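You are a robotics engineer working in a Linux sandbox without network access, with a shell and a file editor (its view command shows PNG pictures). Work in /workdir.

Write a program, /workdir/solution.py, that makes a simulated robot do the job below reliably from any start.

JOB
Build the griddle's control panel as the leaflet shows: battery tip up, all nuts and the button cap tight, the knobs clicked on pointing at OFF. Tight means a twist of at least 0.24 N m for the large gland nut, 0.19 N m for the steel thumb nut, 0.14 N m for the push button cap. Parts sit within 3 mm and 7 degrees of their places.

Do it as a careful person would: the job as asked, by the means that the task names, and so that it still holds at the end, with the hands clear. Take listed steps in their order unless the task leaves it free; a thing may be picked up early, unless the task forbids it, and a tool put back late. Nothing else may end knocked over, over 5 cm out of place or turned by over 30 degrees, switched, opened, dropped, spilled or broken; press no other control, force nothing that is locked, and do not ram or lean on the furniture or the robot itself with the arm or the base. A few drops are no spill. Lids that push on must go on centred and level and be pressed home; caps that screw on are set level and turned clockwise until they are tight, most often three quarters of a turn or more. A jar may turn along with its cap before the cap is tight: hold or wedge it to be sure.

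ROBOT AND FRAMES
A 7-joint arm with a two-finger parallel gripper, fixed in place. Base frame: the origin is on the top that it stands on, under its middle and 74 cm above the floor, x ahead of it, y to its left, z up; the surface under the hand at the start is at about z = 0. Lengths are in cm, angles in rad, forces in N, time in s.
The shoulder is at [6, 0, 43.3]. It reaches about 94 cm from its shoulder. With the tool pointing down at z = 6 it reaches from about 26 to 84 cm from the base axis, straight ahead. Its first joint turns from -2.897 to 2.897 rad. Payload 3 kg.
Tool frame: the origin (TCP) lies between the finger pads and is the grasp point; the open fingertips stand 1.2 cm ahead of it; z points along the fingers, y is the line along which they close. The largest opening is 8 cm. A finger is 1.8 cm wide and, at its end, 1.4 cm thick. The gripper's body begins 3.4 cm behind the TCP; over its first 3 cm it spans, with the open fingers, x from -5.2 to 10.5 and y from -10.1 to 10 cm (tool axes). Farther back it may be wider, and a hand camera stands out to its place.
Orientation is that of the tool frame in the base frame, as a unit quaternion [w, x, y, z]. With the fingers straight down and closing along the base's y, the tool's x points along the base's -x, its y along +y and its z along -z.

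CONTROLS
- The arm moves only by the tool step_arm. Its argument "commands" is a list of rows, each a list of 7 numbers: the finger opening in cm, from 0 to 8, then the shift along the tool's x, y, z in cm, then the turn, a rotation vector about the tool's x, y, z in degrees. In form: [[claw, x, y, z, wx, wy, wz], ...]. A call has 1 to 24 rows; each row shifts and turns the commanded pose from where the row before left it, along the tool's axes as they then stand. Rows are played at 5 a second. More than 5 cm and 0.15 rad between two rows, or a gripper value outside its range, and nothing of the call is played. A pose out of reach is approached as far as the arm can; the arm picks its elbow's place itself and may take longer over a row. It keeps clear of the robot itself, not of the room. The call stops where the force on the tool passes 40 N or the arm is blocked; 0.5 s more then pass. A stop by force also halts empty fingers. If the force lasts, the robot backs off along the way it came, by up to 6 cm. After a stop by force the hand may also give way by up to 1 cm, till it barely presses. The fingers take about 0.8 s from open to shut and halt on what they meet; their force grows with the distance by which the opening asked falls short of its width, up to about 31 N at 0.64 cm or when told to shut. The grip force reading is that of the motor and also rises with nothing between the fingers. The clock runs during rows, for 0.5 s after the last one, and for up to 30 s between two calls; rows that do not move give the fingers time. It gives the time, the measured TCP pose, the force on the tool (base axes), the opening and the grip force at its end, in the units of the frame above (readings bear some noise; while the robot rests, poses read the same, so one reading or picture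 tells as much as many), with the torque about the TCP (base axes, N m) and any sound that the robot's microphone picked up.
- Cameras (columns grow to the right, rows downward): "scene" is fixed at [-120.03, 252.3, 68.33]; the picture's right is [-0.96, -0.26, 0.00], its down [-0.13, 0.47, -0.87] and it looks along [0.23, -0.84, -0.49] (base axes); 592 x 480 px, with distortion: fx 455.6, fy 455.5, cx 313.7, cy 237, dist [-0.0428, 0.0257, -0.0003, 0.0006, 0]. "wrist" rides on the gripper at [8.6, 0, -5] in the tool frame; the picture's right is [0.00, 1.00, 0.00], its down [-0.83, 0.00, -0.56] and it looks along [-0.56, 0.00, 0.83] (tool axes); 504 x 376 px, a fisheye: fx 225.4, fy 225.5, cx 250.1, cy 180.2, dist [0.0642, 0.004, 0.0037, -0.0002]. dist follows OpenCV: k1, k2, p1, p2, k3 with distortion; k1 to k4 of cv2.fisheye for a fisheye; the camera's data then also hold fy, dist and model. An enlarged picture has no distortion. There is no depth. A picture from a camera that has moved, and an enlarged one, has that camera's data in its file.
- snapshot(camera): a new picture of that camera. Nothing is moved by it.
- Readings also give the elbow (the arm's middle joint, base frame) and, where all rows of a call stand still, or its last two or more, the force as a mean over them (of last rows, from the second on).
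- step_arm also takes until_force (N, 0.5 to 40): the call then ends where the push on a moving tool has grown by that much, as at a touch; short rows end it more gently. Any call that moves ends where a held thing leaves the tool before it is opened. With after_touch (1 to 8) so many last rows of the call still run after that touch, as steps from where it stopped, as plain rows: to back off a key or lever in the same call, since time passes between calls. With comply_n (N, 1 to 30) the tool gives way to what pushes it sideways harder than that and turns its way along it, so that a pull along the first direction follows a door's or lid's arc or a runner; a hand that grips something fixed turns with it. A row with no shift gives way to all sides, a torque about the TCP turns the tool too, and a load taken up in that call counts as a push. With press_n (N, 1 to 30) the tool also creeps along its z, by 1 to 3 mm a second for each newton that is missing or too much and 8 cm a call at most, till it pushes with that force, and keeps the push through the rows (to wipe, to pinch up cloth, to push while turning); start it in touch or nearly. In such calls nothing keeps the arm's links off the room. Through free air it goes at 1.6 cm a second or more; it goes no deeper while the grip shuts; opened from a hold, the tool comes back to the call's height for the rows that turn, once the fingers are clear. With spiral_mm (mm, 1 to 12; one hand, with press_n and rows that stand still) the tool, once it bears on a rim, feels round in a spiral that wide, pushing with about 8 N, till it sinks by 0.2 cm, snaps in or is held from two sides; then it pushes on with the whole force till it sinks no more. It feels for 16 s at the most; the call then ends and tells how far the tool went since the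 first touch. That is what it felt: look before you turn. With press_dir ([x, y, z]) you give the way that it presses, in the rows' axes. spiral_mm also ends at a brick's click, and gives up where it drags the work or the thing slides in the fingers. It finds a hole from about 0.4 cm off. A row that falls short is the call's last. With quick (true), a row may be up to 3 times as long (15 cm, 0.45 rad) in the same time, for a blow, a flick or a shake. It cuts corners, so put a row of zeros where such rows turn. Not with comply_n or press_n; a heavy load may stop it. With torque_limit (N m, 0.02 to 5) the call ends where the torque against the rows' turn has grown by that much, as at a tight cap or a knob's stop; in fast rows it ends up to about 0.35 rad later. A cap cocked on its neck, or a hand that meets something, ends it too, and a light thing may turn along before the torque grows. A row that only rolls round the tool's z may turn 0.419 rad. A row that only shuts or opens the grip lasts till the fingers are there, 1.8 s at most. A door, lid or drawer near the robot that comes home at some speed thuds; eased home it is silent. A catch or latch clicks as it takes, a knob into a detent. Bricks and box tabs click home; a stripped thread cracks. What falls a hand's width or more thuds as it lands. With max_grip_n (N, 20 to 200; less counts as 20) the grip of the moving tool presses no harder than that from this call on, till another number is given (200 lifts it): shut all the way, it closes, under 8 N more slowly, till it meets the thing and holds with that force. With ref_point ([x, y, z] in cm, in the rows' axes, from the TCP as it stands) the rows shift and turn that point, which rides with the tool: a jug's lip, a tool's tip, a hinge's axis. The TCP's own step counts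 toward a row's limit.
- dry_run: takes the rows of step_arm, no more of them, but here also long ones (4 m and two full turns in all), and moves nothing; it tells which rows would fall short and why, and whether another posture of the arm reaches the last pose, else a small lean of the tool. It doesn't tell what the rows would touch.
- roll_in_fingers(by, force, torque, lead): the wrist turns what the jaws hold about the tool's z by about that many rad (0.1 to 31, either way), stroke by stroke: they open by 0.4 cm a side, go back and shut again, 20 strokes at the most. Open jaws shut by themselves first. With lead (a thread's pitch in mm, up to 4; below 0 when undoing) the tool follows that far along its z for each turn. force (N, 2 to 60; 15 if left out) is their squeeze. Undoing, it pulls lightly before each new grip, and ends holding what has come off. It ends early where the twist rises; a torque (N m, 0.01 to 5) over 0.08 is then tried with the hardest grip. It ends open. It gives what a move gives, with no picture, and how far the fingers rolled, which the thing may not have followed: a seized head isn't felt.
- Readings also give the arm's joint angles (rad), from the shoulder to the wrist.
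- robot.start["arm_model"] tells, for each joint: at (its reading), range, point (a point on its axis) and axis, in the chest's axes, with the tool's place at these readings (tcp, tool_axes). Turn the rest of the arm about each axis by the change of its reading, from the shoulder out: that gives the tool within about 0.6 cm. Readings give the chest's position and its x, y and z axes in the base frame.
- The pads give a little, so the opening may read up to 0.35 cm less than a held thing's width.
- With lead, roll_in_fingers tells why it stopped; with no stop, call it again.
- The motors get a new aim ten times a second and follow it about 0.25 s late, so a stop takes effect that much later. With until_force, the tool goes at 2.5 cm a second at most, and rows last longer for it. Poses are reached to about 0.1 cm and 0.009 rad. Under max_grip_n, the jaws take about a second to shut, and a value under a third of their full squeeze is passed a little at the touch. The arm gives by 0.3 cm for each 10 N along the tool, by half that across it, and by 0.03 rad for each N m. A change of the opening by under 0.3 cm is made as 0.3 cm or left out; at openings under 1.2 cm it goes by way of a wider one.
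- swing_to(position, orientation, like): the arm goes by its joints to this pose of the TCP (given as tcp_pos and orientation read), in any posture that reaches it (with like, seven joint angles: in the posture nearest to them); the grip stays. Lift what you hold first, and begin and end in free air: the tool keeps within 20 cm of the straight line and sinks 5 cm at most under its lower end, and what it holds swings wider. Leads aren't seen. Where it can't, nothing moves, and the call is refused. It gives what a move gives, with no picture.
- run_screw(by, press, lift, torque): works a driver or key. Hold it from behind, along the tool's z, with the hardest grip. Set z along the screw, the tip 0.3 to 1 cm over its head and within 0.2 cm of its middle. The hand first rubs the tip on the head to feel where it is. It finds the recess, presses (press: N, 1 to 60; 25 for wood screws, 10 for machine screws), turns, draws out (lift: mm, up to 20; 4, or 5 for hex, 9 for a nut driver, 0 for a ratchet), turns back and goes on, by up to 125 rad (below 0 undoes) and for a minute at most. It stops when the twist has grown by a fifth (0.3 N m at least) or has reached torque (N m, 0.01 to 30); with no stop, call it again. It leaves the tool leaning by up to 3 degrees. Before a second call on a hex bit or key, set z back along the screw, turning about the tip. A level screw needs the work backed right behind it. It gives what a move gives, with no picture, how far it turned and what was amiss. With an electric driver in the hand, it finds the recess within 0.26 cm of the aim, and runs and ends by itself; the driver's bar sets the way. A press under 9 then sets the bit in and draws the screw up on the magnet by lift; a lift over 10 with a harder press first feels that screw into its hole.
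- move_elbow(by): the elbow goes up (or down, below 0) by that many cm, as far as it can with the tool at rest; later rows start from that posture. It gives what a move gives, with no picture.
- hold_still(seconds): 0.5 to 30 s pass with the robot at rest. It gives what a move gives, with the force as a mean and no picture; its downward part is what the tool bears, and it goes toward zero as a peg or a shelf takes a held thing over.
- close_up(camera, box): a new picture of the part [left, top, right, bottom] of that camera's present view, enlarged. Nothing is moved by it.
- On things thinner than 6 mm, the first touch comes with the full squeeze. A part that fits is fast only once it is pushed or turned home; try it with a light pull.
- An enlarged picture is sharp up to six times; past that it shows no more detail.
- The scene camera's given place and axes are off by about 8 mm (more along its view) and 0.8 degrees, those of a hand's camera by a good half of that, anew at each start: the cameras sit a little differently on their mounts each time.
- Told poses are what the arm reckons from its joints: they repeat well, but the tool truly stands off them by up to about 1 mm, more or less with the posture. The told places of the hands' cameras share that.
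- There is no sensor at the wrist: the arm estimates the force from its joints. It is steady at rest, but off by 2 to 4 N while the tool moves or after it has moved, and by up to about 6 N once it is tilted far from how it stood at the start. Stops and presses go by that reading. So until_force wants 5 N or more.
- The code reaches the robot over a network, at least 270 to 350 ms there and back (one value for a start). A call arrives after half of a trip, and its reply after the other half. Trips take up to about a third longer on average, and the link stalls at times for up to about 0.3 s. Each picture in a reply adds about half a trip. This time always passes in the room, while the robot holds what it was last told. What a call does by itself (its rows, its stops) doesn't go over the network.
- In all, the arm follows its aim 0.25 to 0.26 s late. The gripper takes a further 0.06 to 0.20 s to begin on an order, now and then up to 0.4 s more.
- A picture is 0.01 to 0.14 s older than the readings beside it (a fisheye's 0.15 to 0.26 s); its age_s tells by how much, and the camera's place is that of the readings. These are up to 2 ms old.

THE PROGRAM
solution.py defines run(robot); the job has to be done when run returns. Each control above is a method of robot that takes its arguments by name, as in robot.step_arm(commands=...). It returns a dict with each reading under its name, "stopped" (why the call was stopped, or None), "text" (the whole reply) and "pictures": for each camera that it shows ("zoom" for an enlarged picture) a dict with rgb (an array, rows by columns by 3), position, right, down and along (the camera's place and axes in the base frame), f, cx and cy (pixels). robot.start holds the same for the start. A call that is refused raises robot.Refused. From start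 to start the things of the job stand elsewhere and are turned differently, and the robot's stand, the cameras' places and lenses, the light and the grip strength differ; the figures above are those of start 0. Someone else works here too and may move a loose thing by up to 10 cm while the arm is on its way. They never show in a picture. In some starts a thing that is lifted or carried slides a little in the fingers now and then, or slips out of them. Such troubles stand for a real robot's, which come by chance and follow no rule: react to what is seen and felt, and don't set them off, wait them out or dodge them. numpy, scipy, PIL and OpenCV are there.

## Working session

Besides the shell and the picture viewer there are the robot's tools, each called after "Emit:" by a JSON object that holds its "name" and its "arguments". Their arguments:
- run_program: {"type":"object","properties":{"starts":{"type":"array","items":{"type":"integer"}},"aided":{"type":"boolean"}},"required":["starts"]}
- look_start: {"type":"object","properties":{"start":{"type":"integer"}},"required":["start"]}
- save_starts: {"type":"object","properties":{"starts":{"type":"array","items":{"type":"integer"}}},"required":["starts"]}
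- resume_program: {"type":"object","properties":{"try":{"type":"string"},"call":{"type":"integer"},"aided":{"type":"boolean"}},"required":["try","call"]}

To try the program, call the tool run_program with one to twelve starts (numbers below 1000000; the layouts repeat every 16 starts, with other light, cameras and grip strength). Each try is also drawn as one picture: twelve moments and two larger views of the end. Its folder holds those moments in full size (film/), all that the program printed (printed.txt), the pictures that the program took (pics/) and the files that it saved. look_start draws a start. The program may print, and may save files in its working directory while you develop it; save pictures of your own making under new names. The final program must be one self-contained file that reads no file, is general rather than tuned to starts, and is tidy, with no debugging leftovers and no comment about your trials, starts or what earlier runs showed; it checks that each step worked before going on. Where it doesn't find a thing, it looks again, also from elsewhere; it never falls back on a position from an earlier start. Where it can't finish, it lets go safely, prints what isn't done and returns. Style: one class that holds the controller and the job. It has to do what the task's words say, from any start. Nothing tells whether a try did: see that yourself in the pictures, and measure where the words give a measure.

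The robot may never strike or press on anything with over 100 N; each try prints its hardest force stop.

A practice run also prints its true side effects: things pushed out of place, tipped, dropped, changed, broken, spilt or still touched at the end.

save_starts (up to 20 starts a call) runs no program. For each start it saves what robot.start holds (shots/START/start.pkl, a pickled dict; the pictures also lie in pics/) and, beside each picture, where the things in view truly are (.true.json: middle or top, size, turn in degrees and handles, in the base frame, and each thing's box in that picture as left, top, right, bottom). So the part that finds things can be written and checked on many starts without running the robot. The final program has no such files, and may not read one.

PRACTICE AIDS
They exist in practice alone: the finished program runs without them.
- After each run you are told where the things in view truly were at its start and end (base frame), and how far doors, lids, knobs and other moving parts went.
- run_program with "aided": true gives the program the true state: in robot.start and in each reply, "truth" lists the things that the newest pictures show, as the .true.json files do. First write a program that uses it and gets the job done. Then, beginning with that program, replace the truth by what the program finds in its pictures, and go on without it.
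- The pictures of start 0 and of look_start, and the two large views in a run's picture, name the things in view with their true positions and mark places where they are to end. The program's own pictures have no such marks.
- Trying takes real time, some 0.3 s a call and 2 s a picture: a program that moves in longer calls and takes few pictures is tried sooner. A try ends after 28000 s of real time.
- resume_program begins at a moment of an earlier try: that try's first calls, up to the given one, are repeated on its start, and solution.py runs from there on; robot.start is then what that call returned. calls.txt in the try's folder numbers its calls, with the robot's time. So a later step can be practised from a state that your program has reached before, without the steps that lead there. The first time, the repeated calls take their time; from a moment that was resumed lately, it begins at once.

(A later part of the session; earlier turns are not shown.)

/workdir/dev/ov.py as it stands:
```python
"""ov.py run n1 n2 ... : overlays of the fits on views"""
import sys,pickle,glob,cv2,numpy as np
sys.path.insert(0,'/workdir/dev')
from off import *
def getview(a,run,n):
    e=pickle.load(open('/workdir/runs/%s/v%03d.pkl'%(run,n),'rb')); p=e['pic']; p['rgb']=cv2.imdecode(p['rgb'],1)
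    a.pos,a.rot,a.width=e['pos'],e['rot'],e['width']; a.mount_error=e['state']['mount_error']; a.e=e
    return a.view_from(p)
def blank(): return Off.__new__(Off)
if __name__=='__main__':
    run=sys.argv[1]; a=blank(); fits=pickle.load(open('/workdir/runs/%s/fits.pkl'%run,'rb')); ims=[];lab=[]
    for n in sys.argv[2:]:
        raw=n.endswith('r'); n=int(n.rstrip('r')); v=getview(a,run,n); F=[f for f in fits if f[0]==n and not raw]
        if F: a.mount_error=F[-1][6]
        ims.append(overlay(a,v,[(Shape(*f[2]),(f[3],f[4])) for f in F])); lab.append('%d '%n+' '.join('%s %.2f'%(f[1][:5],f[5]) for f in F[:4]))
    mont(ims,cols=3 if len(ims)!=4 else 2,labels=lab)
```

```bash
cd /workdir; cl(){ sed "s/{'stops so far[^}]*}//; s/STOP in row \([0-9]*\): the/STOP \1/; s/array//g" | cut -c1-150; }; f=runs/019_start9/log.txt; n=$(grep -n "> go_over ('thumb" $f | head -1 | cut -d: -f1); sed -n "$((n)),$((n+112))p" $f | grep -v "1r c3.3\|swing\|CHECK" | cl
```

```text
> go_over ('thumb nut', -13.5)
< go_over  cpu 1.6 ('held', ([-0.04,  0.02,  2.24]), ([-0., -0., -1.]))
> look_at_held
     locate THUMB_NUT v109 s0.59 47.64 15.59 11.76 d -0.05 -0.15 0.08 yaw -179.6 tilt 0.3
< look_at_held True cpu 1.2 ('held', ([ 0.1 , -0.05,  2.16]), ([-0.01, -0.  , -1.  ]))
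> look_at_place ('thumb nut', -13.5)
     locate station v110 s0.77 47.76 15.75 -0.00 d -0.00 0.01 0.00 yaw 0.0 tilt 0.0
< look_at_place True cpu 0.2 ('held', ([ 0.1 , -0.05,  2.16]), ([-0.01, -0.  , -1.  ]))
> insert ('thumb nut', -13.5) 
  #111 t225 step 1r c0.0 [-0.18 0.05 3.26 0d] > 47.85 15.88 10.63 F -1 1 -0.4 Tz -0.05 w2.23  
  #112 t227 step until=7.0 11r c0.0 [0.01 0.02 2.67 0d] > 47.77 15.82 9.55 F -1 1 0.5 Tz -0.15 w2.20 STOP 6 force on the tool changed by as much as wa
< insert True cpu 0.0 ('held', ([ 0.1 , -0.05,  2.16]), ([-0.01, -0.  , -1.  ]))
> screw ('thumb nut', -13.5)
  #114 t234 step torqu=0.3 16r c0.0 [-0.13 -0.22 0.14 128d] > 47.78 15.73 9.52 F -4 1 1.0 Tz 0.02 w2.20  
> let_go
< let_go None cpu 0.0 
> go_to_turn ('thumb nut', -13.5) 
  #118 short row 13 (row 13: joint 7 at its end (1 is at the shoulder); short by 2.5 cm and 0.995 rad; another posture of the arm reaches the last pos
  #120 short row 13 (row 13: joint 7 at its end (1 is at the shoulder); short by 1.2 cm and 0.506 rad; another posture of the arm reaches the last pos
< go_to_turn 4.799655442984406 cpu 1.1 
> look_at_fitted ('thumb nut', -13.5)
     locate station v123 s0.80 47.85 15.84 0.01 d 0.10 0.09 0.01 yaw -0.0 tilt 0.0
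< look_at_fitted  cpu 0.2 
  #124 t251 step until=7.0 6r c3.3 [0.08 -0.03 2.98 -0d] > 47.85 15.80 8.91 F -1 2 -1.0 Tz -0.13 w3.29  
  #125 t252 step 1r c0.0 [0.00 0.00 0.00 0d] > 47.84 15.81 8.92 F -1 3 -1.0 Tz -0.06 w2.23  
  #126 t257 step torqu=0.25 16r c0.0 [0.00 0.00 0.11 275d] > 47.77 15.83 8.82 F -1 0 1.5 Tz 0.07 w2.21  
   STROKE 4.80 of 4.80, total 7.04
  #128 t261 step 12r c3.3 [0.00 0.00 0.00 -275d] > 47.78 15.84 8.76 F -0 2 -0.5 Tz -0.06 w3.31  
  #130 t264 step 1r c0.0 [0.00 0.00 0.00 0d] > 47.88 15.82 8.81 F -0 4 -0.1 Tz 0.01 w2.29  
  #131 t268 step torqu=0.25 16r c0.0 [0.00 0.00 0.11 275d] > 47.76 15.85 8.71 F -4 3 3.2 Tz -0.02 w2.29  
   STROKE 4.80 of 4.80, total 11.84
  #133 t273 step 12r c3.3 [0.00 0.00 0.00 -275d] > 47.90 15.78 8.67 F 1 1 0.5 Tz -0.04 w3.38  
  #135 t275 step 1r c0.0 [0.00 0.00 0.00 0d] > 47.85 15.86 8.66 F 0 1 0.9 Tz -0.10 w2.29  
  #136 t280 step torqu=0.25 16r c0.0 [0.00 0.00 0.11 275d] > 47.70 15.92 8.59 F -0 2 3.6 Tz -0.02 w2.29  
   STROKE 4.80 of 4.80, total 16.65
  #138 t285 step 12r c3.3 [0.00 0.00 0.00 -275d] > 47.85 15.91 8.49 F -0 2 0.5 Tz -0.02 w3.38  
  #140 t288 step 1r c0.0 [0.00 0.00 0.00 0d] > 47.79 15.82 8.63 F -0 4 -0.3 Tz 0.11 w2.21  
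  #141 t292 step torqu=0.25 16r c0.0 [0.00 0.00 0.11 275d] > 47.77 15.84 8.52 F -2 3 3.8 Tz -0.12 w2.21  
   STROKE 4.81 of 4.80, total 21.46
  #143 t296 step 12r c3.3 [0.00 0.00 0.00 -275d] > 47.91 15.80 8.46 F -0 2 0.0 Tz 0.05 w3.31  
  #145 t299 step 1r c0.0 [0.00 0.00 0.00 0d] > 47.75 15.82 8.46 F -0 2 0.2 Tz 0.03 w2.29  
  #146 t303 step torqu=0.25 16r c0.0 [0.00 0.00 0.11 275d] > 47.79 15.79 8.39 F -0 -0 2.6 Tz 0.03 w2.29  
   STROKE 4.81 of 4.80, total 26.26
  #148 t307 step 12r c3.3 [0.00 0.00 0.00 -275d] > 47.79 15.88 8.30 F 1 3 0.4 Tz -0.21 w3.29  
  #150 t310 step 1r c0.0 [0.00 0.00 0.00 0d] > 47.82 15.85 8.41 F -0 3 0.9 Tz -0.07 w2.27  
  #151 t315 step torqu=0.25 16r c0.0 [0.00 0.00 0.11 275d] > 47.82 15.77 8.30 F -2 3 3.3 Tz -0.03 w2.21  
   STROKE 4.80 of 4.80, total 31.07
  #153 t320 step 12r c3.3 [0.00 0.00 0.00 -275d] > 47.86 15.81 8.19 F -2 1 -0.7 Tz 0.02 w3.31  
  #155 t322 step 1r c0.0 [0.00 0.00 0.00 0d] > 47.82 15.83 8.33 F -1 1 -0.8 Tz 0.05 w2.29  
  #156 t326 step torqu=0.25 16r c0.0 [0.00 0.00 0.11 275d] > 47.76 15.85 8.24 F -3 3 2.8 Tz -0.03 w2.29  
   STROKE 4.81 of 4.80, total 35.88
< screw True cpu 1.7 
  #157 t327 step 1r c0.0 [0.00 0.00 0.00 5d] > 47.76 15.85 8.24 F -2 2 3.9 Tz -0.02 w2.27  
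  #158 t328 step 1r c0.0 [0.00 0.00 0.00 5d] > 47.77 15.85 8.24 F -2 2 3.9 Tz 0.05 w2.27  
  #159 t329 step 1r c0.0 [0.00 0.00 0.00 5d] > 47.77 15.86 8.24 F -2 3 3.7 Tz 0.02 w2.27  
  #160 t330 step 1r c0.0 [0.00 0.00 0.00 5d] > 47.77 15.85 8.24 F -4 2 2.4 Tz 0.23 w2.27  
  #161 t331 step 1r c0.0 [0.00 0.00 0.00 5d] > 47.79 15.86 8.24 F -3 2 2.1 Tz 0.04 w2.27  
  #162 t332 step 1r c0.0 [0.00 0.00 0.00 5d] > 47.79 15.85 8.24 F -5 3 2.7 Tz -0.04 w2.27  
  #163 t333 step 1r c0.0 [0.00 0.00 0.00 5d] > 47.79 15.85 8.24 F -4 3 2.8 Tz -0.09 w2.27  
  #164 t334 step 1r c0.0 [0.00 0.00 0.00 5d] > 47.80 15.85 8.23 F -4 2 3.5 Tz -0.04 w2.27  
  #165 t335 step 1r c0.0 [0.00 0.00 0.00 5d] > 47.80 15.85 8.23 F -4 2 3.1 Tz 0.12 w2.27  
  #166 t336 step 1r c0.0 [0.00 0.00 0.00 5d] > 47.80 15.85 8.23 F -3 0 3.3 Tz -0.02 w2.27  
  #167 t337 step 1r c0.0 [0.00 0.00 0.00 5d] > 47.81 15.85 8.23 F -1 2 3.5 Tz 0.06 w2.27  
  #168 t338 step 1r c0.0 [0.00 0.00 0.00 5d] > 47.81 15.84 8.23 F -2 2 3.3 Tz 0.02 w2.27  
  #170 t340 step 2r c3.3 [0.01 -0.01 -2.85 0d] > 47.82 15.80 10.88 F 0 1 -0.3 Tz -0.04 w3.37  
> look_at_fitted ('thumb nut', -13.5)
     locate station v171 s0.82 47.83 15.86 0.24 d 0.08 0.11 0.24 yaw -0.0 tilt 0.0
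< look_at_fitted  cpu 0.2 
> find thumb nut
     locate TRAY v174 s0.83 20.71 -20.96 -0.00 d 0.02 -0.09 -0.00 yaw -135.1 tilt 0.0
   stock: gland nut [55.2 17.3  0.4]; gland nut [56.6 31.   0.4]; seal bush [60.4 24.7  0.4]; seal bush [69.  29.   0.4]; valve spindle [65.1 11.3  0.
< find  cpu 0.7 
> take ('thumb nut', ([ 14.83, -14.37,   0.4 ])) ('thumb nut', 13.5)
     locate THUMB_NUT v177 s0.82 14.83 -14.50 0.40 d 0.00 -0.13 0.00 yaw 0.0 tilt 0.0
  #178 t357 step until=7.0 18r c3.3 [-0.04 -0.04 8.77 -0d] > 14.92 -14.78 4.75 F -1 1 1.5 Tz 0.11 w3.37  
  #179 t359 step until=7.0 6r c3.3 [-1.29 -0.01 1.20 -0d] > 14.95 -14.89 3.03 F -2 1 1.8 Tz -0.06 w3.37  
  #180 t360 step 1r c0.0 [0.00 0.00 0.00 0d] > 14.95 -14.89 3.04 F -1 1 2.6 Tz -0.04 w2.16  
  #181 t362 step 6r c0.0 [1.66 -0.01 -10.69 0d] > 16.50 -20.81 11.94 F -0 1 -0.8 Tz 0.11 w2.16  
  #182 t363 step 1r c0.0 [0.21 0.00 -0.23 0d] > 16.50 -20.78 12.28 F 0 1 -1.3 Tz 0.04 w2.16  
< take True cpu 2.0 ('held', ([-1.5 , -0.03,  2.21]), ([ 0.68,  0.  , -0.73]))
> go_over ('thumb nut', 13.5)
< go_over  cpu 0.9 ('held', ([-1.5 , -0.03,  2.21]), ([ 0.68,  0.  , -0.73]))
```

```bash
cd /workdir; cl(){ sed "s/{'stops so far[^}]*}//; s/STOP in row \([0-9]*\): the/STOP \1/; s/array//g" | cut -c1-150; }; f=runs/019_start9/log.txt; n=$(grep -n "> go_over ('thumb" $f | tail -1 | cut -d: -f1); sed -n "$((n)),$((n+26))p" $f | grep -v "1r c3.3\|swing\|CHECK" | cl; echo ====;  grep -n "screw ('button" -A42 $f | grep "STROKE\|torqu" | cl;  echo ==== 3; f=runs/019_start3/log.txt; grep "LEAFLET\|fit FASCIA\|press=\|STROKE\|THUMB_NUT v\|> screw\|< take\|insert\|STOP" $f | cl
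```

```text
> go_over ('thumb nut', 13.5)
< go_over  cpu 0.9 ('held', ([-1.5 , -0.03,  2.21]), ([ 0.68,  0.  , -0.73]))
> look_at_held
     locate THUMB_NUT v185 s0.62 28.60 -3.55 11.43 d -0.14 -0.13 -0.22 yaw 105.0 tilt 0.4
< look_at_held True cpu 0.8 ('held', ([-1.51, -0.07,  2.5 ]), ([ 0.68,  0.  , -0.73]))
> look_at_place ('thumb nut', 13.5)
     locate station v186 s0.35 29.37 -3.19 0.00 d 0.61 0.24 0.00 yaw 0.0 tilt 0.0
< look_at_place True cpu 0.2 ('held', ([-1.51, -0.07,  2.5 ]), ([ 0.68,  0.  , -0.73]))
> insert ('thumb nut', 13.5) 
  #187 t370 step 1r c0.0 [-2.60 -0.08 1.57 -0d] > 29.84 -2.87 11.33 F -1 1 -1.0 Tz 0.12 w2.16  
  #188 t372 step until=7.0 11r c0.0 [-1.81 -0.01 1.96 0d] > 29.88 -2.85 10.59 F -1 1 0.1 Tz 0.16 w2.16 STOP 5 force on the tool changed by as much as 
< insert False cpu 0.0 ('held', ([-1.51, -0.07,  2.5 ]), ([ 0.68,  0.  , -0.73]))
> screw ('thumb nut', 13.5)
  #190 t376 step torqu=0.3 13r c0.0 [-0.10 -1.07 0.07 77d] > 29.64 -3.74 10.63 F 2 1 4.3 Tz 0.20 w2.16  
> let_go
< let_go None cpu 0.0 
> go_to_turn ('thumb nut', 13.5) 
  #195 short row 13 (row 13: the arm would meet the robot's body; short by 1.9 cm and 0.768 rad; another posture of the arm reaches the last pose)
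  #197 short row 13 (row 13: the arm would meet the robot's body; short by 1.3 cm and 0.524 rad; another posture of the arm reaches the last pose)
====
379-  #233 t444 step torqu=0.3 17r c0.0 [-0.13 -0.07 0.14 136d] > 43.71 11.78 9.01 F -2 3 1.7 Tz -0.05 w3.01  
396-  #245 t466 step torqu=0.25 16r c0.0 [0.00 0.00 0.11 275d] > 43.77 11.69 8.89 F -2 1 0.1 Tz -0.02 w3.08  
397-   STROKE 4.81 of 4.80, total 7.19
402-  #250 t477 step torqu=0.25 16r c0.0 [0.00 0.00 0.11 275d] > 43.76 11.74 8.71 F -1 2 0.6 Tz -0.01 w3.01  
403-   STROKE 4.80 of 4.80, total 11.99
408-  #255 t486 step torqu=0.25 16r c0.0 [0.00 0.00 0.11 275d] > 43.78 11.71 8.77 F 0 0 0.6 Tz -0.27 w3.02 STOP 4 torque grew by the amount asked; the
409-   STROKE 0.73 of 4.80, total 12.72
==== 3
     hunt LEAFLET v3 s0.59 44.52 -19.46 -0.00 d -0.52 -1.29 0.00 yaw -131.9 tilt 0.0
     fit LEAFLET v3 s0.84 45.34 -19.84 -0.00 d 0.82 -0.38 -0.00 yaw -132.6 tilt 0.0
< take True cpu 0.6 ('held', ([0.05, 0.  , 4.56]), ([-0.01, -0.  , -1.  ]))
> insert ('battery', -7.8) 
< insert True cpu 0.0 ('held', ([ 0.11, -0.04,  4.47]), ([ 0.  , -0.01, -1.  ]))
     fit FASCIA v54 s0.86 42.65 -13.81 0.00 d 0.00 0.00 0.00 yaw -139.8 tilt 0.0
     fit LEAFLET v55 s0.71 45.61 -19.87 -0.00 d 0.27 -0.03 -0.00 yaw -133.5 tilt 0.0
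  #59 t132 step until=6.0 24r c8.0 [0.01 -0.02 2.31 0d] > 42.64 -13.80 2.69 F 0 1 1.0 Tz -0.07 w7.99 STOP 22 force on the tool changed by as much as w
  #60 t135 step press=8.0 11r c8.0 [3.00 0.02 -0.00 0d] > 40.79 -11.60 2.67 F 2 -1 7.1 Tz -0.05 w7.99  
< take False cpu 2.7 
     fit FASCIA v63 s0.85 42.17 -13.13 0.00 d -0.00 -0.00 0.00 yaw -140.8 tilt 0.0
     fit LEAFLET v64 s0.77 45.65 -19.82 -0.00 d 0.04 0.06 0.00 yaw -133.5 tilt 0.0
  #68 t156 step until=6.0 24r c8.0 [0.04 -0.04 2.36 0d] > 42.18 -13.17 2.67 F 0 0 1.5 Tz -0.01 w7.99 STOP 23 force on the tool changed by as much as w
  #69 t159 step press=8.0 7r c8.0 [2.00 -0.00 -0.00 0d] > 40.93 -11.60 2.66 F 1 -1 5.9 Tz 0.00 w7.99  
< take False cpu 3.2 
     fit FASCIA v72 s0.86 41.80 -12.67 0.00 d 0.01 -0.00 0.00 yaw -140.5 tilt 0.0
     fit LEAFLET v73 s0.76 45.60 -19.82 -0.00 d -0.05 -0.01 -0.00 yaw -133.5 tilt 0.0
  #77 t179 step until=6.0 24r c8.0 [-0.02 0.00 2.39 0d] > 41.79 -12.66 2.68 F -0 3 3.7 Tz -0.09 w7.99 STOP 22 force on the tool changed by as much as 
  #78 t181 step press=8.0 5r c8.0 [1.50 0.00 0.00 0d] > 40.93 -11.60 2.67 F 1 -2 9.8 Tz 0.01 w7.99  
< take False cpu 3.2 
     fit FASCIA v81 s0.86 41.69 -12.38 0.00 d -0.00 -0.00 0.00 yaw -140.6 tilt 0.0
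     fit LEAFLET v82 s0.77 45.63 -19.82 -0.00 d 0.04 0.00 0.00 yaw -133.5 tilt 0.0
< take True cpu 0.4 ('held', ([-3.07, -0.02,  1.87]), ([ 0., -0., -1.]))
     fit FASCIA v94 s0.51 35.38 -7.60 13.28 d 0.00 0.01 0.02 yaw -138.7 tilt 0.6
> insert ('fascia', 0.0) 
  #101 t219 step until=7.0 17r c0.0 [-0.03 0.02 4.12 0d] > 28.55 -4.17 7.18 F 0 -0 1.0 Tz 0.03 w5.59 STOP 16 force on the tool changed by as much as w
< insert True cpu 0.0 ('held', ([-2.97, -0.07,  1.86]), ([ 0.01, -0.  , -1.  ]))
     spot THUMB_NUT v107 s0.95 10.56 -23.64 0.40 d 0.00 0.00 0.00 yaw 0.0 tilt 0.0
     spot THUMB_NUT v107 s0.93 14.89 -16.77 0.40 d 0.00 0.00 0.00 yaw 0.0 tilt 0.0
     locate THUMB_NUT v110 s0.76 14.81 -16.71 0.40 d -0.08 0.07 0.00 yaw -0.0 tilt 0.0
< take False cpu 1.5 
     spot THUMB_NUT v117 s0.94 10.54 -23.64 0.40 d 0.00 0.00 0.00 yaw 0.0 tilt 0.0
     spot THUMB_NUT v117 s0.89 10.36 -17.54 0.40 d 0.00 0.00 0.00 yaw -0.0 tilt 0.0
     locate THUMB_NUT v120 s0.66 10.26 -17.50 0.40 d -0.09 0.05 0.00 yaw 0.0 tilt 0.0
< take True cpu 1.6 ('held', ([0.71, 0.  , 2.37]), ([-0.34,  0.  , -0.94]))
     locate THUMB_NUT v130 s0.62 40.96 6.78 11.68 d 0.04 -0.07 0.07 yaw 101.4 tilt 1.0
> insert ('thumb nut', -13.5) 
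  #134 t288 step until=7.0 11r c0.0 [0.93 -0.02 2.47 0d] > 41.01 6.88 10.46 F -2 -2 4.8 Tz 0.08 w2.18 STOP 4 force on the tool changed by as much as w
< insert False cpu 0.0 ('held', ([0.71, 0.08, 2.29]), ([-0.35,  0.01, -0.94]))
> screw ('thumb nut', -13.5)
   STROKE 4.80 of 4.80, total 7.88
   STROKE 4.81 of 4.80, total 12.69
  #160 t338 step torqu=0.25 16r c0.0 [0.00 0.00 0.11 275d] > 41.04 6.69 9.33 F -2 2 3.3 Tz -0.10 w2.26 STOP 7 torque grew by the amount asked; the com
   STROKE 1.54 of 4.80, total 14.23
     locate THUMB_NUT v180 s0.68 10.45 -23.60 0.40 d -0.10 0.03 0.00 yaw -0.0 tilt 0.0
< take True cpu 1.0 ('held', ([-0.  ,  0.01,  2.32]), ([-0., -0., -1.]))
     locate THUMB_NUT v187 s0.65 20.78 -11.26 11.75 d 0.13 -0.16 0.10 yaw 101.4 tilt 0.3
> insert ('thumb nut', 13.5) 
  #190 t382 step until=7.0 11r c0.0 [0.01 0.02 2.70 0d] > 20.64 -11.10 9.65 F -0 2 4.2 Tz -0.05 w2.18 STOP 6 force on the tool changed by as much as w
< insert True cpu 0.0 ('held', ([0.19, 0.06, 2.22]), ([-0., -0., -1.]))
> screw ('thumb nut', 13.5)
   STROKE 1.49 of 1.48, total 2.19
   STROKE 1.49 of 1.48, total 3.68
   STROKE 1.48 of 1.48, total 5.17
   STROKE 1.48 of 1.48, total 6.65
   STROKE 1.49 of 1.48, total 8.14
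   STROKE 1.50 of 1.48, total 9.63
   STROKE 1.49 of 1.48, total 11.12
   STROKE 1.49 of 1.48, total 12.61
   STROKE 1.49 of 1.48, total 14.10
   STROKE 1.48 of 1.48, total 15.58
   STROKE 1.49 of 1.48, total 17.07
   STROKE 1.49 of 1.48, total 18.55
   STROKE 1.48 of 1.48, total 20.03
   STROKE 1.49 of 1.48, total 21.52
   STROKE 1.49 of 1.48, total 23.01
   STROKE 1.48 of 1.48, total 24.49
   STROKE 1.49 of 1.48, total 25.98
   STROKE 1.49 of 1.48, total 27.48
   STROKE 1.48 of 1.48, total 28.96
   STROKE 1.48 of 1.48, total 30.44
   STROKE 1.49 of 1.48, total 31.93
   STROKE 1.48 of 1.48, total 33.41
< take True cpu 1.5 ('held', ([ 0.06, -0.03,  1.85]), ([-0.01,  0.  , -1.  ]))
> insert ('button cap', -7.8) 
  #340 t614 step until=7.0 12r c0.0 [-0.00 -0.01 2.75 0d] > 36.69 3.00 9.13 F -0 -1 3.9 Tz 0.20 w3.11 STOP 7 force on the tool changed by as much as w
< insert True cpu 0.0 ('held', ([ 0.13, -0.03,  1.8 ]), ([ 0.,  0., -1.]))
> screw ('button cap', -7.8)
   STROKE 4.81 of 4.80, total 5.65
   STROKE 4.80 of 4.80, total 10.44
  #362 t662 step torqu=0.25 16r c0.0 [0.00 0.00 0.11 275d] > 36.75 3.09 8.78 F 1 0 2.9 Tz 0.14 w3.03 STOP 13 torque grew by the amount asked; the comm
   STROKE 3.36 of 4.80, total 13.81
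```

```bash
cd /workdir; cl(){ sed "s/{'stops so far[^}]*}//; s/STOP in row \([0-9]*\): the/STOP \1/; s/array//g" | cut -c1-150; }; f=runs/019_start3/log.txt; sed -n '/#83 /,/#99 /p' $f | grep -v "^[<>]" | cl; sed -n '/#108 /,/#115 /p' $f | cl; sed -n '/#130 /,/#160 /p;' $f | head -0; sed -n '/#133 /,/#160 /p' $f | grep -v "^[<>]" | cl;  python dev/ov.py 019_start3 82r 89r 105r 110 117 130; cp m.png m2.png; python dev/ov.py 019_start9 177 185 186 189r 109 113r
```

```text
  #83 swing 39.4 -14.3 11.2
     locate FASCIA v85 s0.87 41.66 -12.39 -0.00 d -0.03 -0.00 -0.00 yaw -140.5 tilt 0.0
  #86 t195 step until=7.0 16r c6.6 [0.01 0.03 7.50 -0d] > 39.37 -14.24 3.72 F 1 -0 3.0 Tz -0.11 w6.59  
  #87 t197 step until=7.0 6r c6.6 [0.05 -0.03 1.77 -0d] > 39.28 -14.33 1.86 F 2 0 2.5 Tz -0.08 w6.59  
  #88 t199 step 1r c0.0 [0.00 0.00 0.00 0d] > 39.27 -14.32 1.87 F -0 0 2.3 Tz -0.03 w5.59  
  #89 t201 step 5r c0.0 [-0.07 -0.03 -9.78 -0d] > 39.37 -14.28 11.71 F 0 1 0.8 Tz -0.08 w5.59  
   REFUSED swing_to  it found no way there; nothing moved
  #90 swing 43.5 -8.1 13.9
   REFUSED swing_to  it found no way there; nothing moved
  #91 swing 39.7 -6.3 17.5
  #92 swing 33.1 -9.5 15.2
     locate FASCIA v94 s0.44 35.38 -7.60 13.26 d -0.05 -0.12 -0.02 yaw -138.8 tilt 0.4
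     fit FASCIA v94 s0.51 35.38 -7.60 13.28 d 0.00 0.01 0.02 yaw -138.7 tilt 0.6
     locate station v96 s0.35 41.12 7.06 0.00 d 0.15 0.33 0.00 yaw -0.0 tilt 0.0
     locate station v97 s0.16 26.31 -6.55 -0.00 d 0.87 0.40 0.00 yaw -0.0 tilt 0.0
CHECKPOINT 97 over
  #98 t213 step 2r c0.0 [-0.17 7.05 -0.04 -0d] > 28.59 -4.09 15.19 F 0 2 0.9 Tz -0.06 w5.59  
  #99 t214 step 2r c0.0 [-0.06 0.00 4.79 0d] > 28.66 -4.03 10.41 F -0 -1 0.8 Tz 0.02 w5.59  
  #108 swing 14.2 -19.3 11.2
     locate THUMB_NUT v110 s0.76 14.81 -16.71 0.40 d -0.08 0.07 0.00 yaw -0.0 tilt 0.0
  #111 t242 step until=7.0 15r c3.3 [0.03 -0.11 7.03 0d] > 14.66 -16.93 4.56 F 0 0 4.2 Tz -0.12 w3.37  
  #112 t244 step until=7.0 6r c3.3 [-0.51 0.09 1.54 -0d] > 14.76 -16.95 2.94 F 0 0 2.1 Tz -0.08 w3.37  
  #113 t245 step 1r c0.0 [0.00 0.00 0.00 0d] > 14.76 -16.94 2.94 F 0 0 2.2 Tz -0.11 w0.00  
  #114 t246 step 1r c3.3 [0.00 0.00 0.00 0d] > 14.76 -16.94 2.94 F 0 0 2.1 Tz -0.08 w3.29  
  #115 t248 step 5r c3.3 [0.60 -0.02 -8.57 -0d] > 14.14 -19.24 11.23 F 0 0 1.4 Tz -0.10 w3.29  
  #133 t286 step 1r c0.0 [-0.05 -0.11 0.11 -0d] > 40.98 6.88 10.83 F -0 0 4.6 Tz 0.16 w2.18  
  #134 t288 step until=7.0 11r c0.0 [0.93 -0.02 2.47 0d] > 41.01 6.88 10.46 F -2 -2 4.8 Tz 0.08 w2.18 STOP 4 force on the tool changed by as much as w
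CHECKPOINT 135 down
  #136 t294 step torqu=0.3 22r c0.0 [0.32 0.47 0.05 165d] > 40.75 6.68 10.31 F -3 4 3.0 Tz -0.15 w2.18  
  #137 t295 step 1r c3.3 [0.00 0.00 0.00 0d] > 40.83 6.62 10.30 F -1 1 2.6 Tz -0.15 w3.29  
  #138 t296 step 1r c3.3 [-0.32 0.00 -0.84 0d] > 40.80 6.62 11.29 F -1 1 3.1 Tz -0.11 w3.29  
  #139 swing 40.9 6.7 11.9
  #140 short row 13 (row 13: joint 7 at its end (1 is at the shoulder); short by 1.8 cm and 0.716 rad; another posture of the arm reaches the last pos
  #141 swing 40.9 6.7 11.9
  #142 short row 13 (row 13: joint 7 at its end (1 is at the shoulder); short by 0.5 cm and 0.209 rad; another posture of the arm reaches the last pos
  #143 swing 40.9 6.7 11.9
  #144 short row 13 (row 13: joint 7 at its end (1 is at the shoulder); short by 3.0 cm and 1.204 rad; another posture of the arm reaches the last pos
  #145 swing 40.9 6.8 11.9
     locate station v147 s0.81 41.11 6.88 -0.56 d 0.18 0.13 -0.56 yaw -0.0 tilt 0.0
  #148 t311 step until=7.0 5r c3.3 [0.21 -0.00 2.31 0d] > 41.07 6.84 9.53 F -1 1 3.4 Tz 0.06 w3.29  
  #149 t312 step 1r c0.0 [0.00 0.00 0.00 0d] > 41.08 6.85 9.55 F -1 1 3.9 Tz 0.04 w2.29  
  #150 t317 step torqu=0.25 16r c0.0 [0.00 0.00 0.11 275d] > 40.92 6.94 9.47 F -6 2 4.9 Tz 0.06 w2.29  
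   STROKE 4.80 of 4.80, total 7.88
  #151 t318 step 1r c3.3 [0.00 0.00 0.00 0d] > 40.91 6.94 9.47 F -1 -0 1.9 Tz 0.06 w3.40  
  #152 t322 step 12r c3.3 [0.00 0.00 0.00 -275d] > 41.10 6.84 9.42 F 0 0 3.0 Tz -0.01 w3.40  
  #153 t323 step 1r c3.3 [0.03 -0.03 -0.06 1d] > 41.10 6.85 9.53 F 1 1 2.1 Tz -0.03 w3.40  
  #154 t324 step 1r c0.0 [0.00 0.00 0.00 0d] > 41.09 6.86 9.52 F 0 1 2.7 Tz -0.05 w2.22  
  #155 t329 step torqu=0.25 16r c0.0 [0.00 0.00 0.11 275d] > 40.92 6.91 9.46 F -8 3 8.8 Tz 0.05 w2.18  
   STROKE 4.81 of 4.80, total 12.69
  #156 t330 step 1r c3.3 [0.00 0.00 0.00 0d] > 40.92 6.91 9.45 F -1 -1 3.7 Tz 0.02 w3.29  
  #157 t334 step 12r c3.3 [0.00 0.00 0.00 -275d] > 41.12 6.91 9.35 F 0 1 2.1 Tz -0.14 w3.29  
  #158 t335 step 1r c3.3 [-0.03 0.03 -0.01 0d] > 41.07 6.86 9.33 F -3 1 3.2 Tz -0.13 w3.29  
  #159 t336 step 1r c0.0 [0.00 0.00 0.00 0d] > 41.07 6.86 9.33 F -2 0 3.6 Tz -0.14 w2.26  
  #160 t338 step torqu=0.25 16r c0.0 [0.00 0.00 0.11 275d] > 41.04 6.69 9.33 F -2 2 3.3 Tz -0.10 w2.26 STOP 7 torque grew by the amount asked; the comTraceback (most recent call last):
  File "/workdir/dev/ov.py", line 13, in <module>
    raw=n.endswith('r'); n=int(n.rstrip('r')); v=getview(a,run,n); F=[f for f in fits if f[0]==n and not raw]
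                                                 ~~~~~~~^^^^^^^^^
  File "/workdir/dev/ov.py", line 6, in getview
    e=pickle.load(open('/workdir/runs/%s/v%03d.pkl'%(run,n),'rb')); p=e['pic']; p['rgb']=cv2.imdecode(p['rgb'],1)
                  ~~~~^^^^^^^^^^^^^^^^^^^^^^^^^^^^^^^^^^^^^^^^^^^
FileNotFoundError: [Errno 2] No such file or directory: '/workdir/runs/019_start3/v089.pkl'
```

View /workdir/m.png

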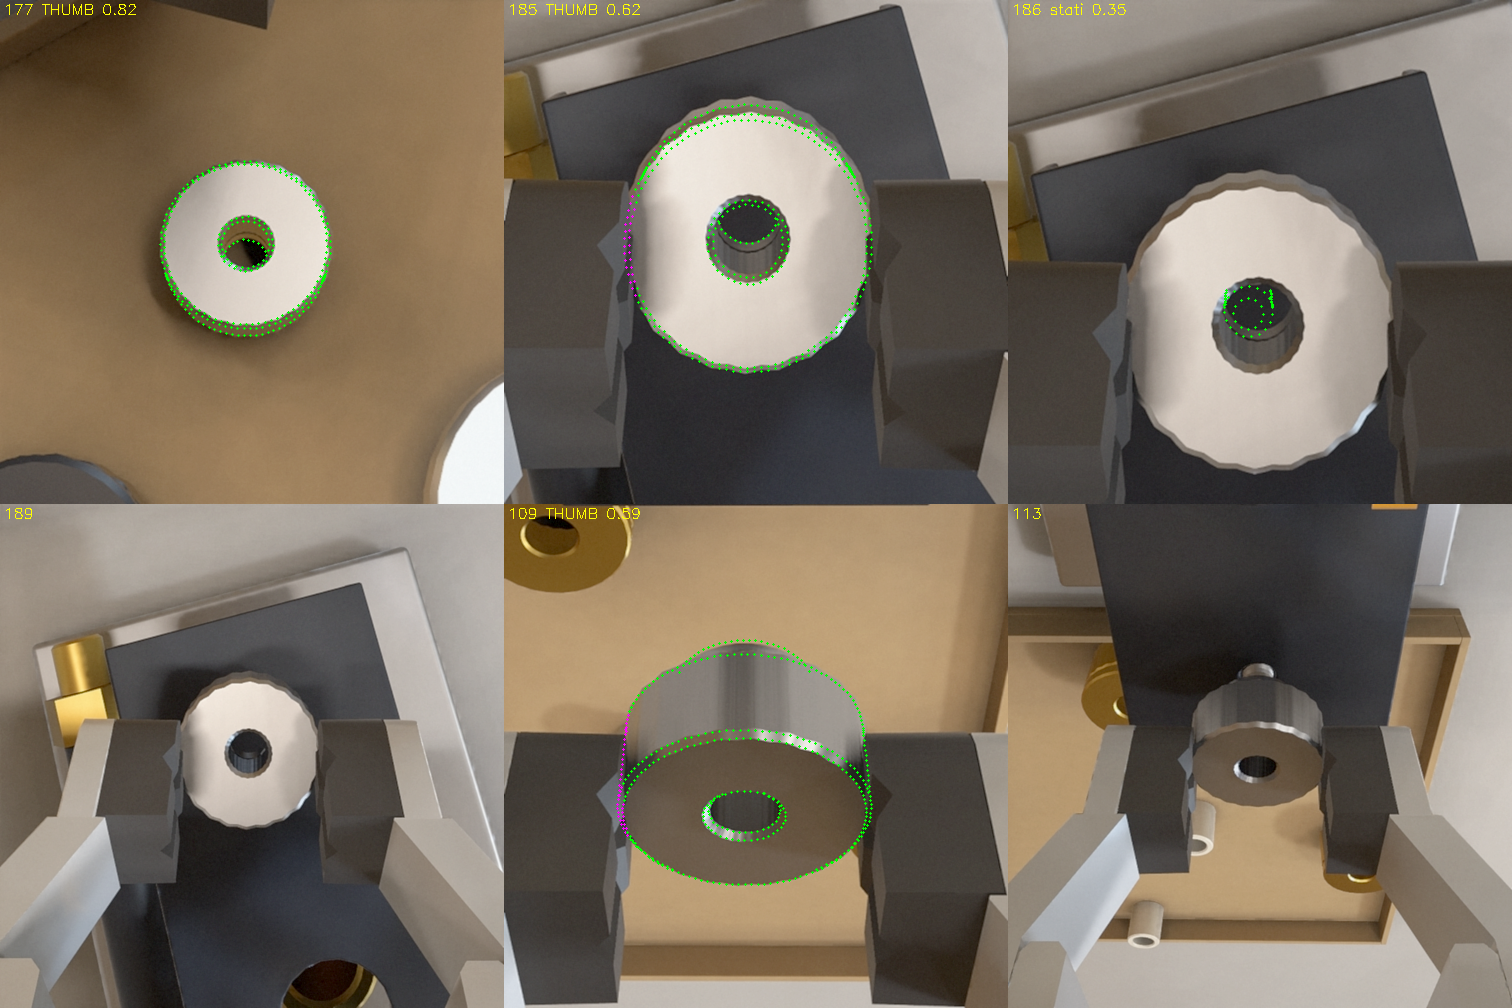

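```bash
cd /workdir; ls; wc -l src/* dev/*.py; cat build.py
```

```text
build.py
dev
lay.py
m.png
m2.png
m3.png
o1.txt
o2.txt
pics
runs
shots
solution.py
src
start0
t.py
t2.py
   100 src/a_head.py
    70 src/a_shapes.py
    54 src/a_steps.py
    16 src/b_class.py
   241 src/c_motion.py
   219 src/d_vision.py
    89 src/e_world.py
   233 src/f_look.py
   316 src/g_hand.py
   107 dev/base.py
    18 dev/data.py
    15 dev/e1.py
    12 dev/e2.py
    26 dev/e3.py
    23 dev/e4.py
    31 dev/e5.py
     6 dev/e6.py
    33 dev/e7.py
   105 dev/harness.py
    17 dev/kin.py
    17 dev/mont.py
    23 dev/off.py
    16 dev/ov.py
    73 dev/plan.py
    25 dev/playall.py
    20 dev/st.py
     7 dev/stub.py
    79 dev/survey_main.py
    45 dev/vis0.py
    70 dev/vis1.py
  2106 total
"""build.py final | build.py MAIN.py [run_dir call]"""
import sys,glob,base64,zlib,re
src=''.join(open(f).read() for f in sorted(glob.glob('/workdir/src/[a-y]_*.py')))
if sys.argv[1]=='final':
    out=src+open('/workdir/src/z_run.py').read()
else:
    res=None
    if len(sys.argv)>2: res=(int(sys.argv[3]),base64.b64encode(zlib.compress(open('/workdir/runs/%s/c%03d.pkl'%(sys.argv[2],int(sys.argv[3])),'rb').read())).decode())
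    T="survey check_panel find take go_over look_at_held look_at_place insert screw click let_go go_to_turn slide_fascia look_at_fitted put_down do_step check_fascia stand_up".split()
    out=src+'\nRESUME=%r\nTRACED=%r\n'%(res,T)+open('/workdir/dev/harness.py').read()+open(sys.argv[1]).read()
open('/workdir/solution.py','w').write(out); compile(out,'solution.py','exec'); print(len(out.splitlines()),'lines')
```

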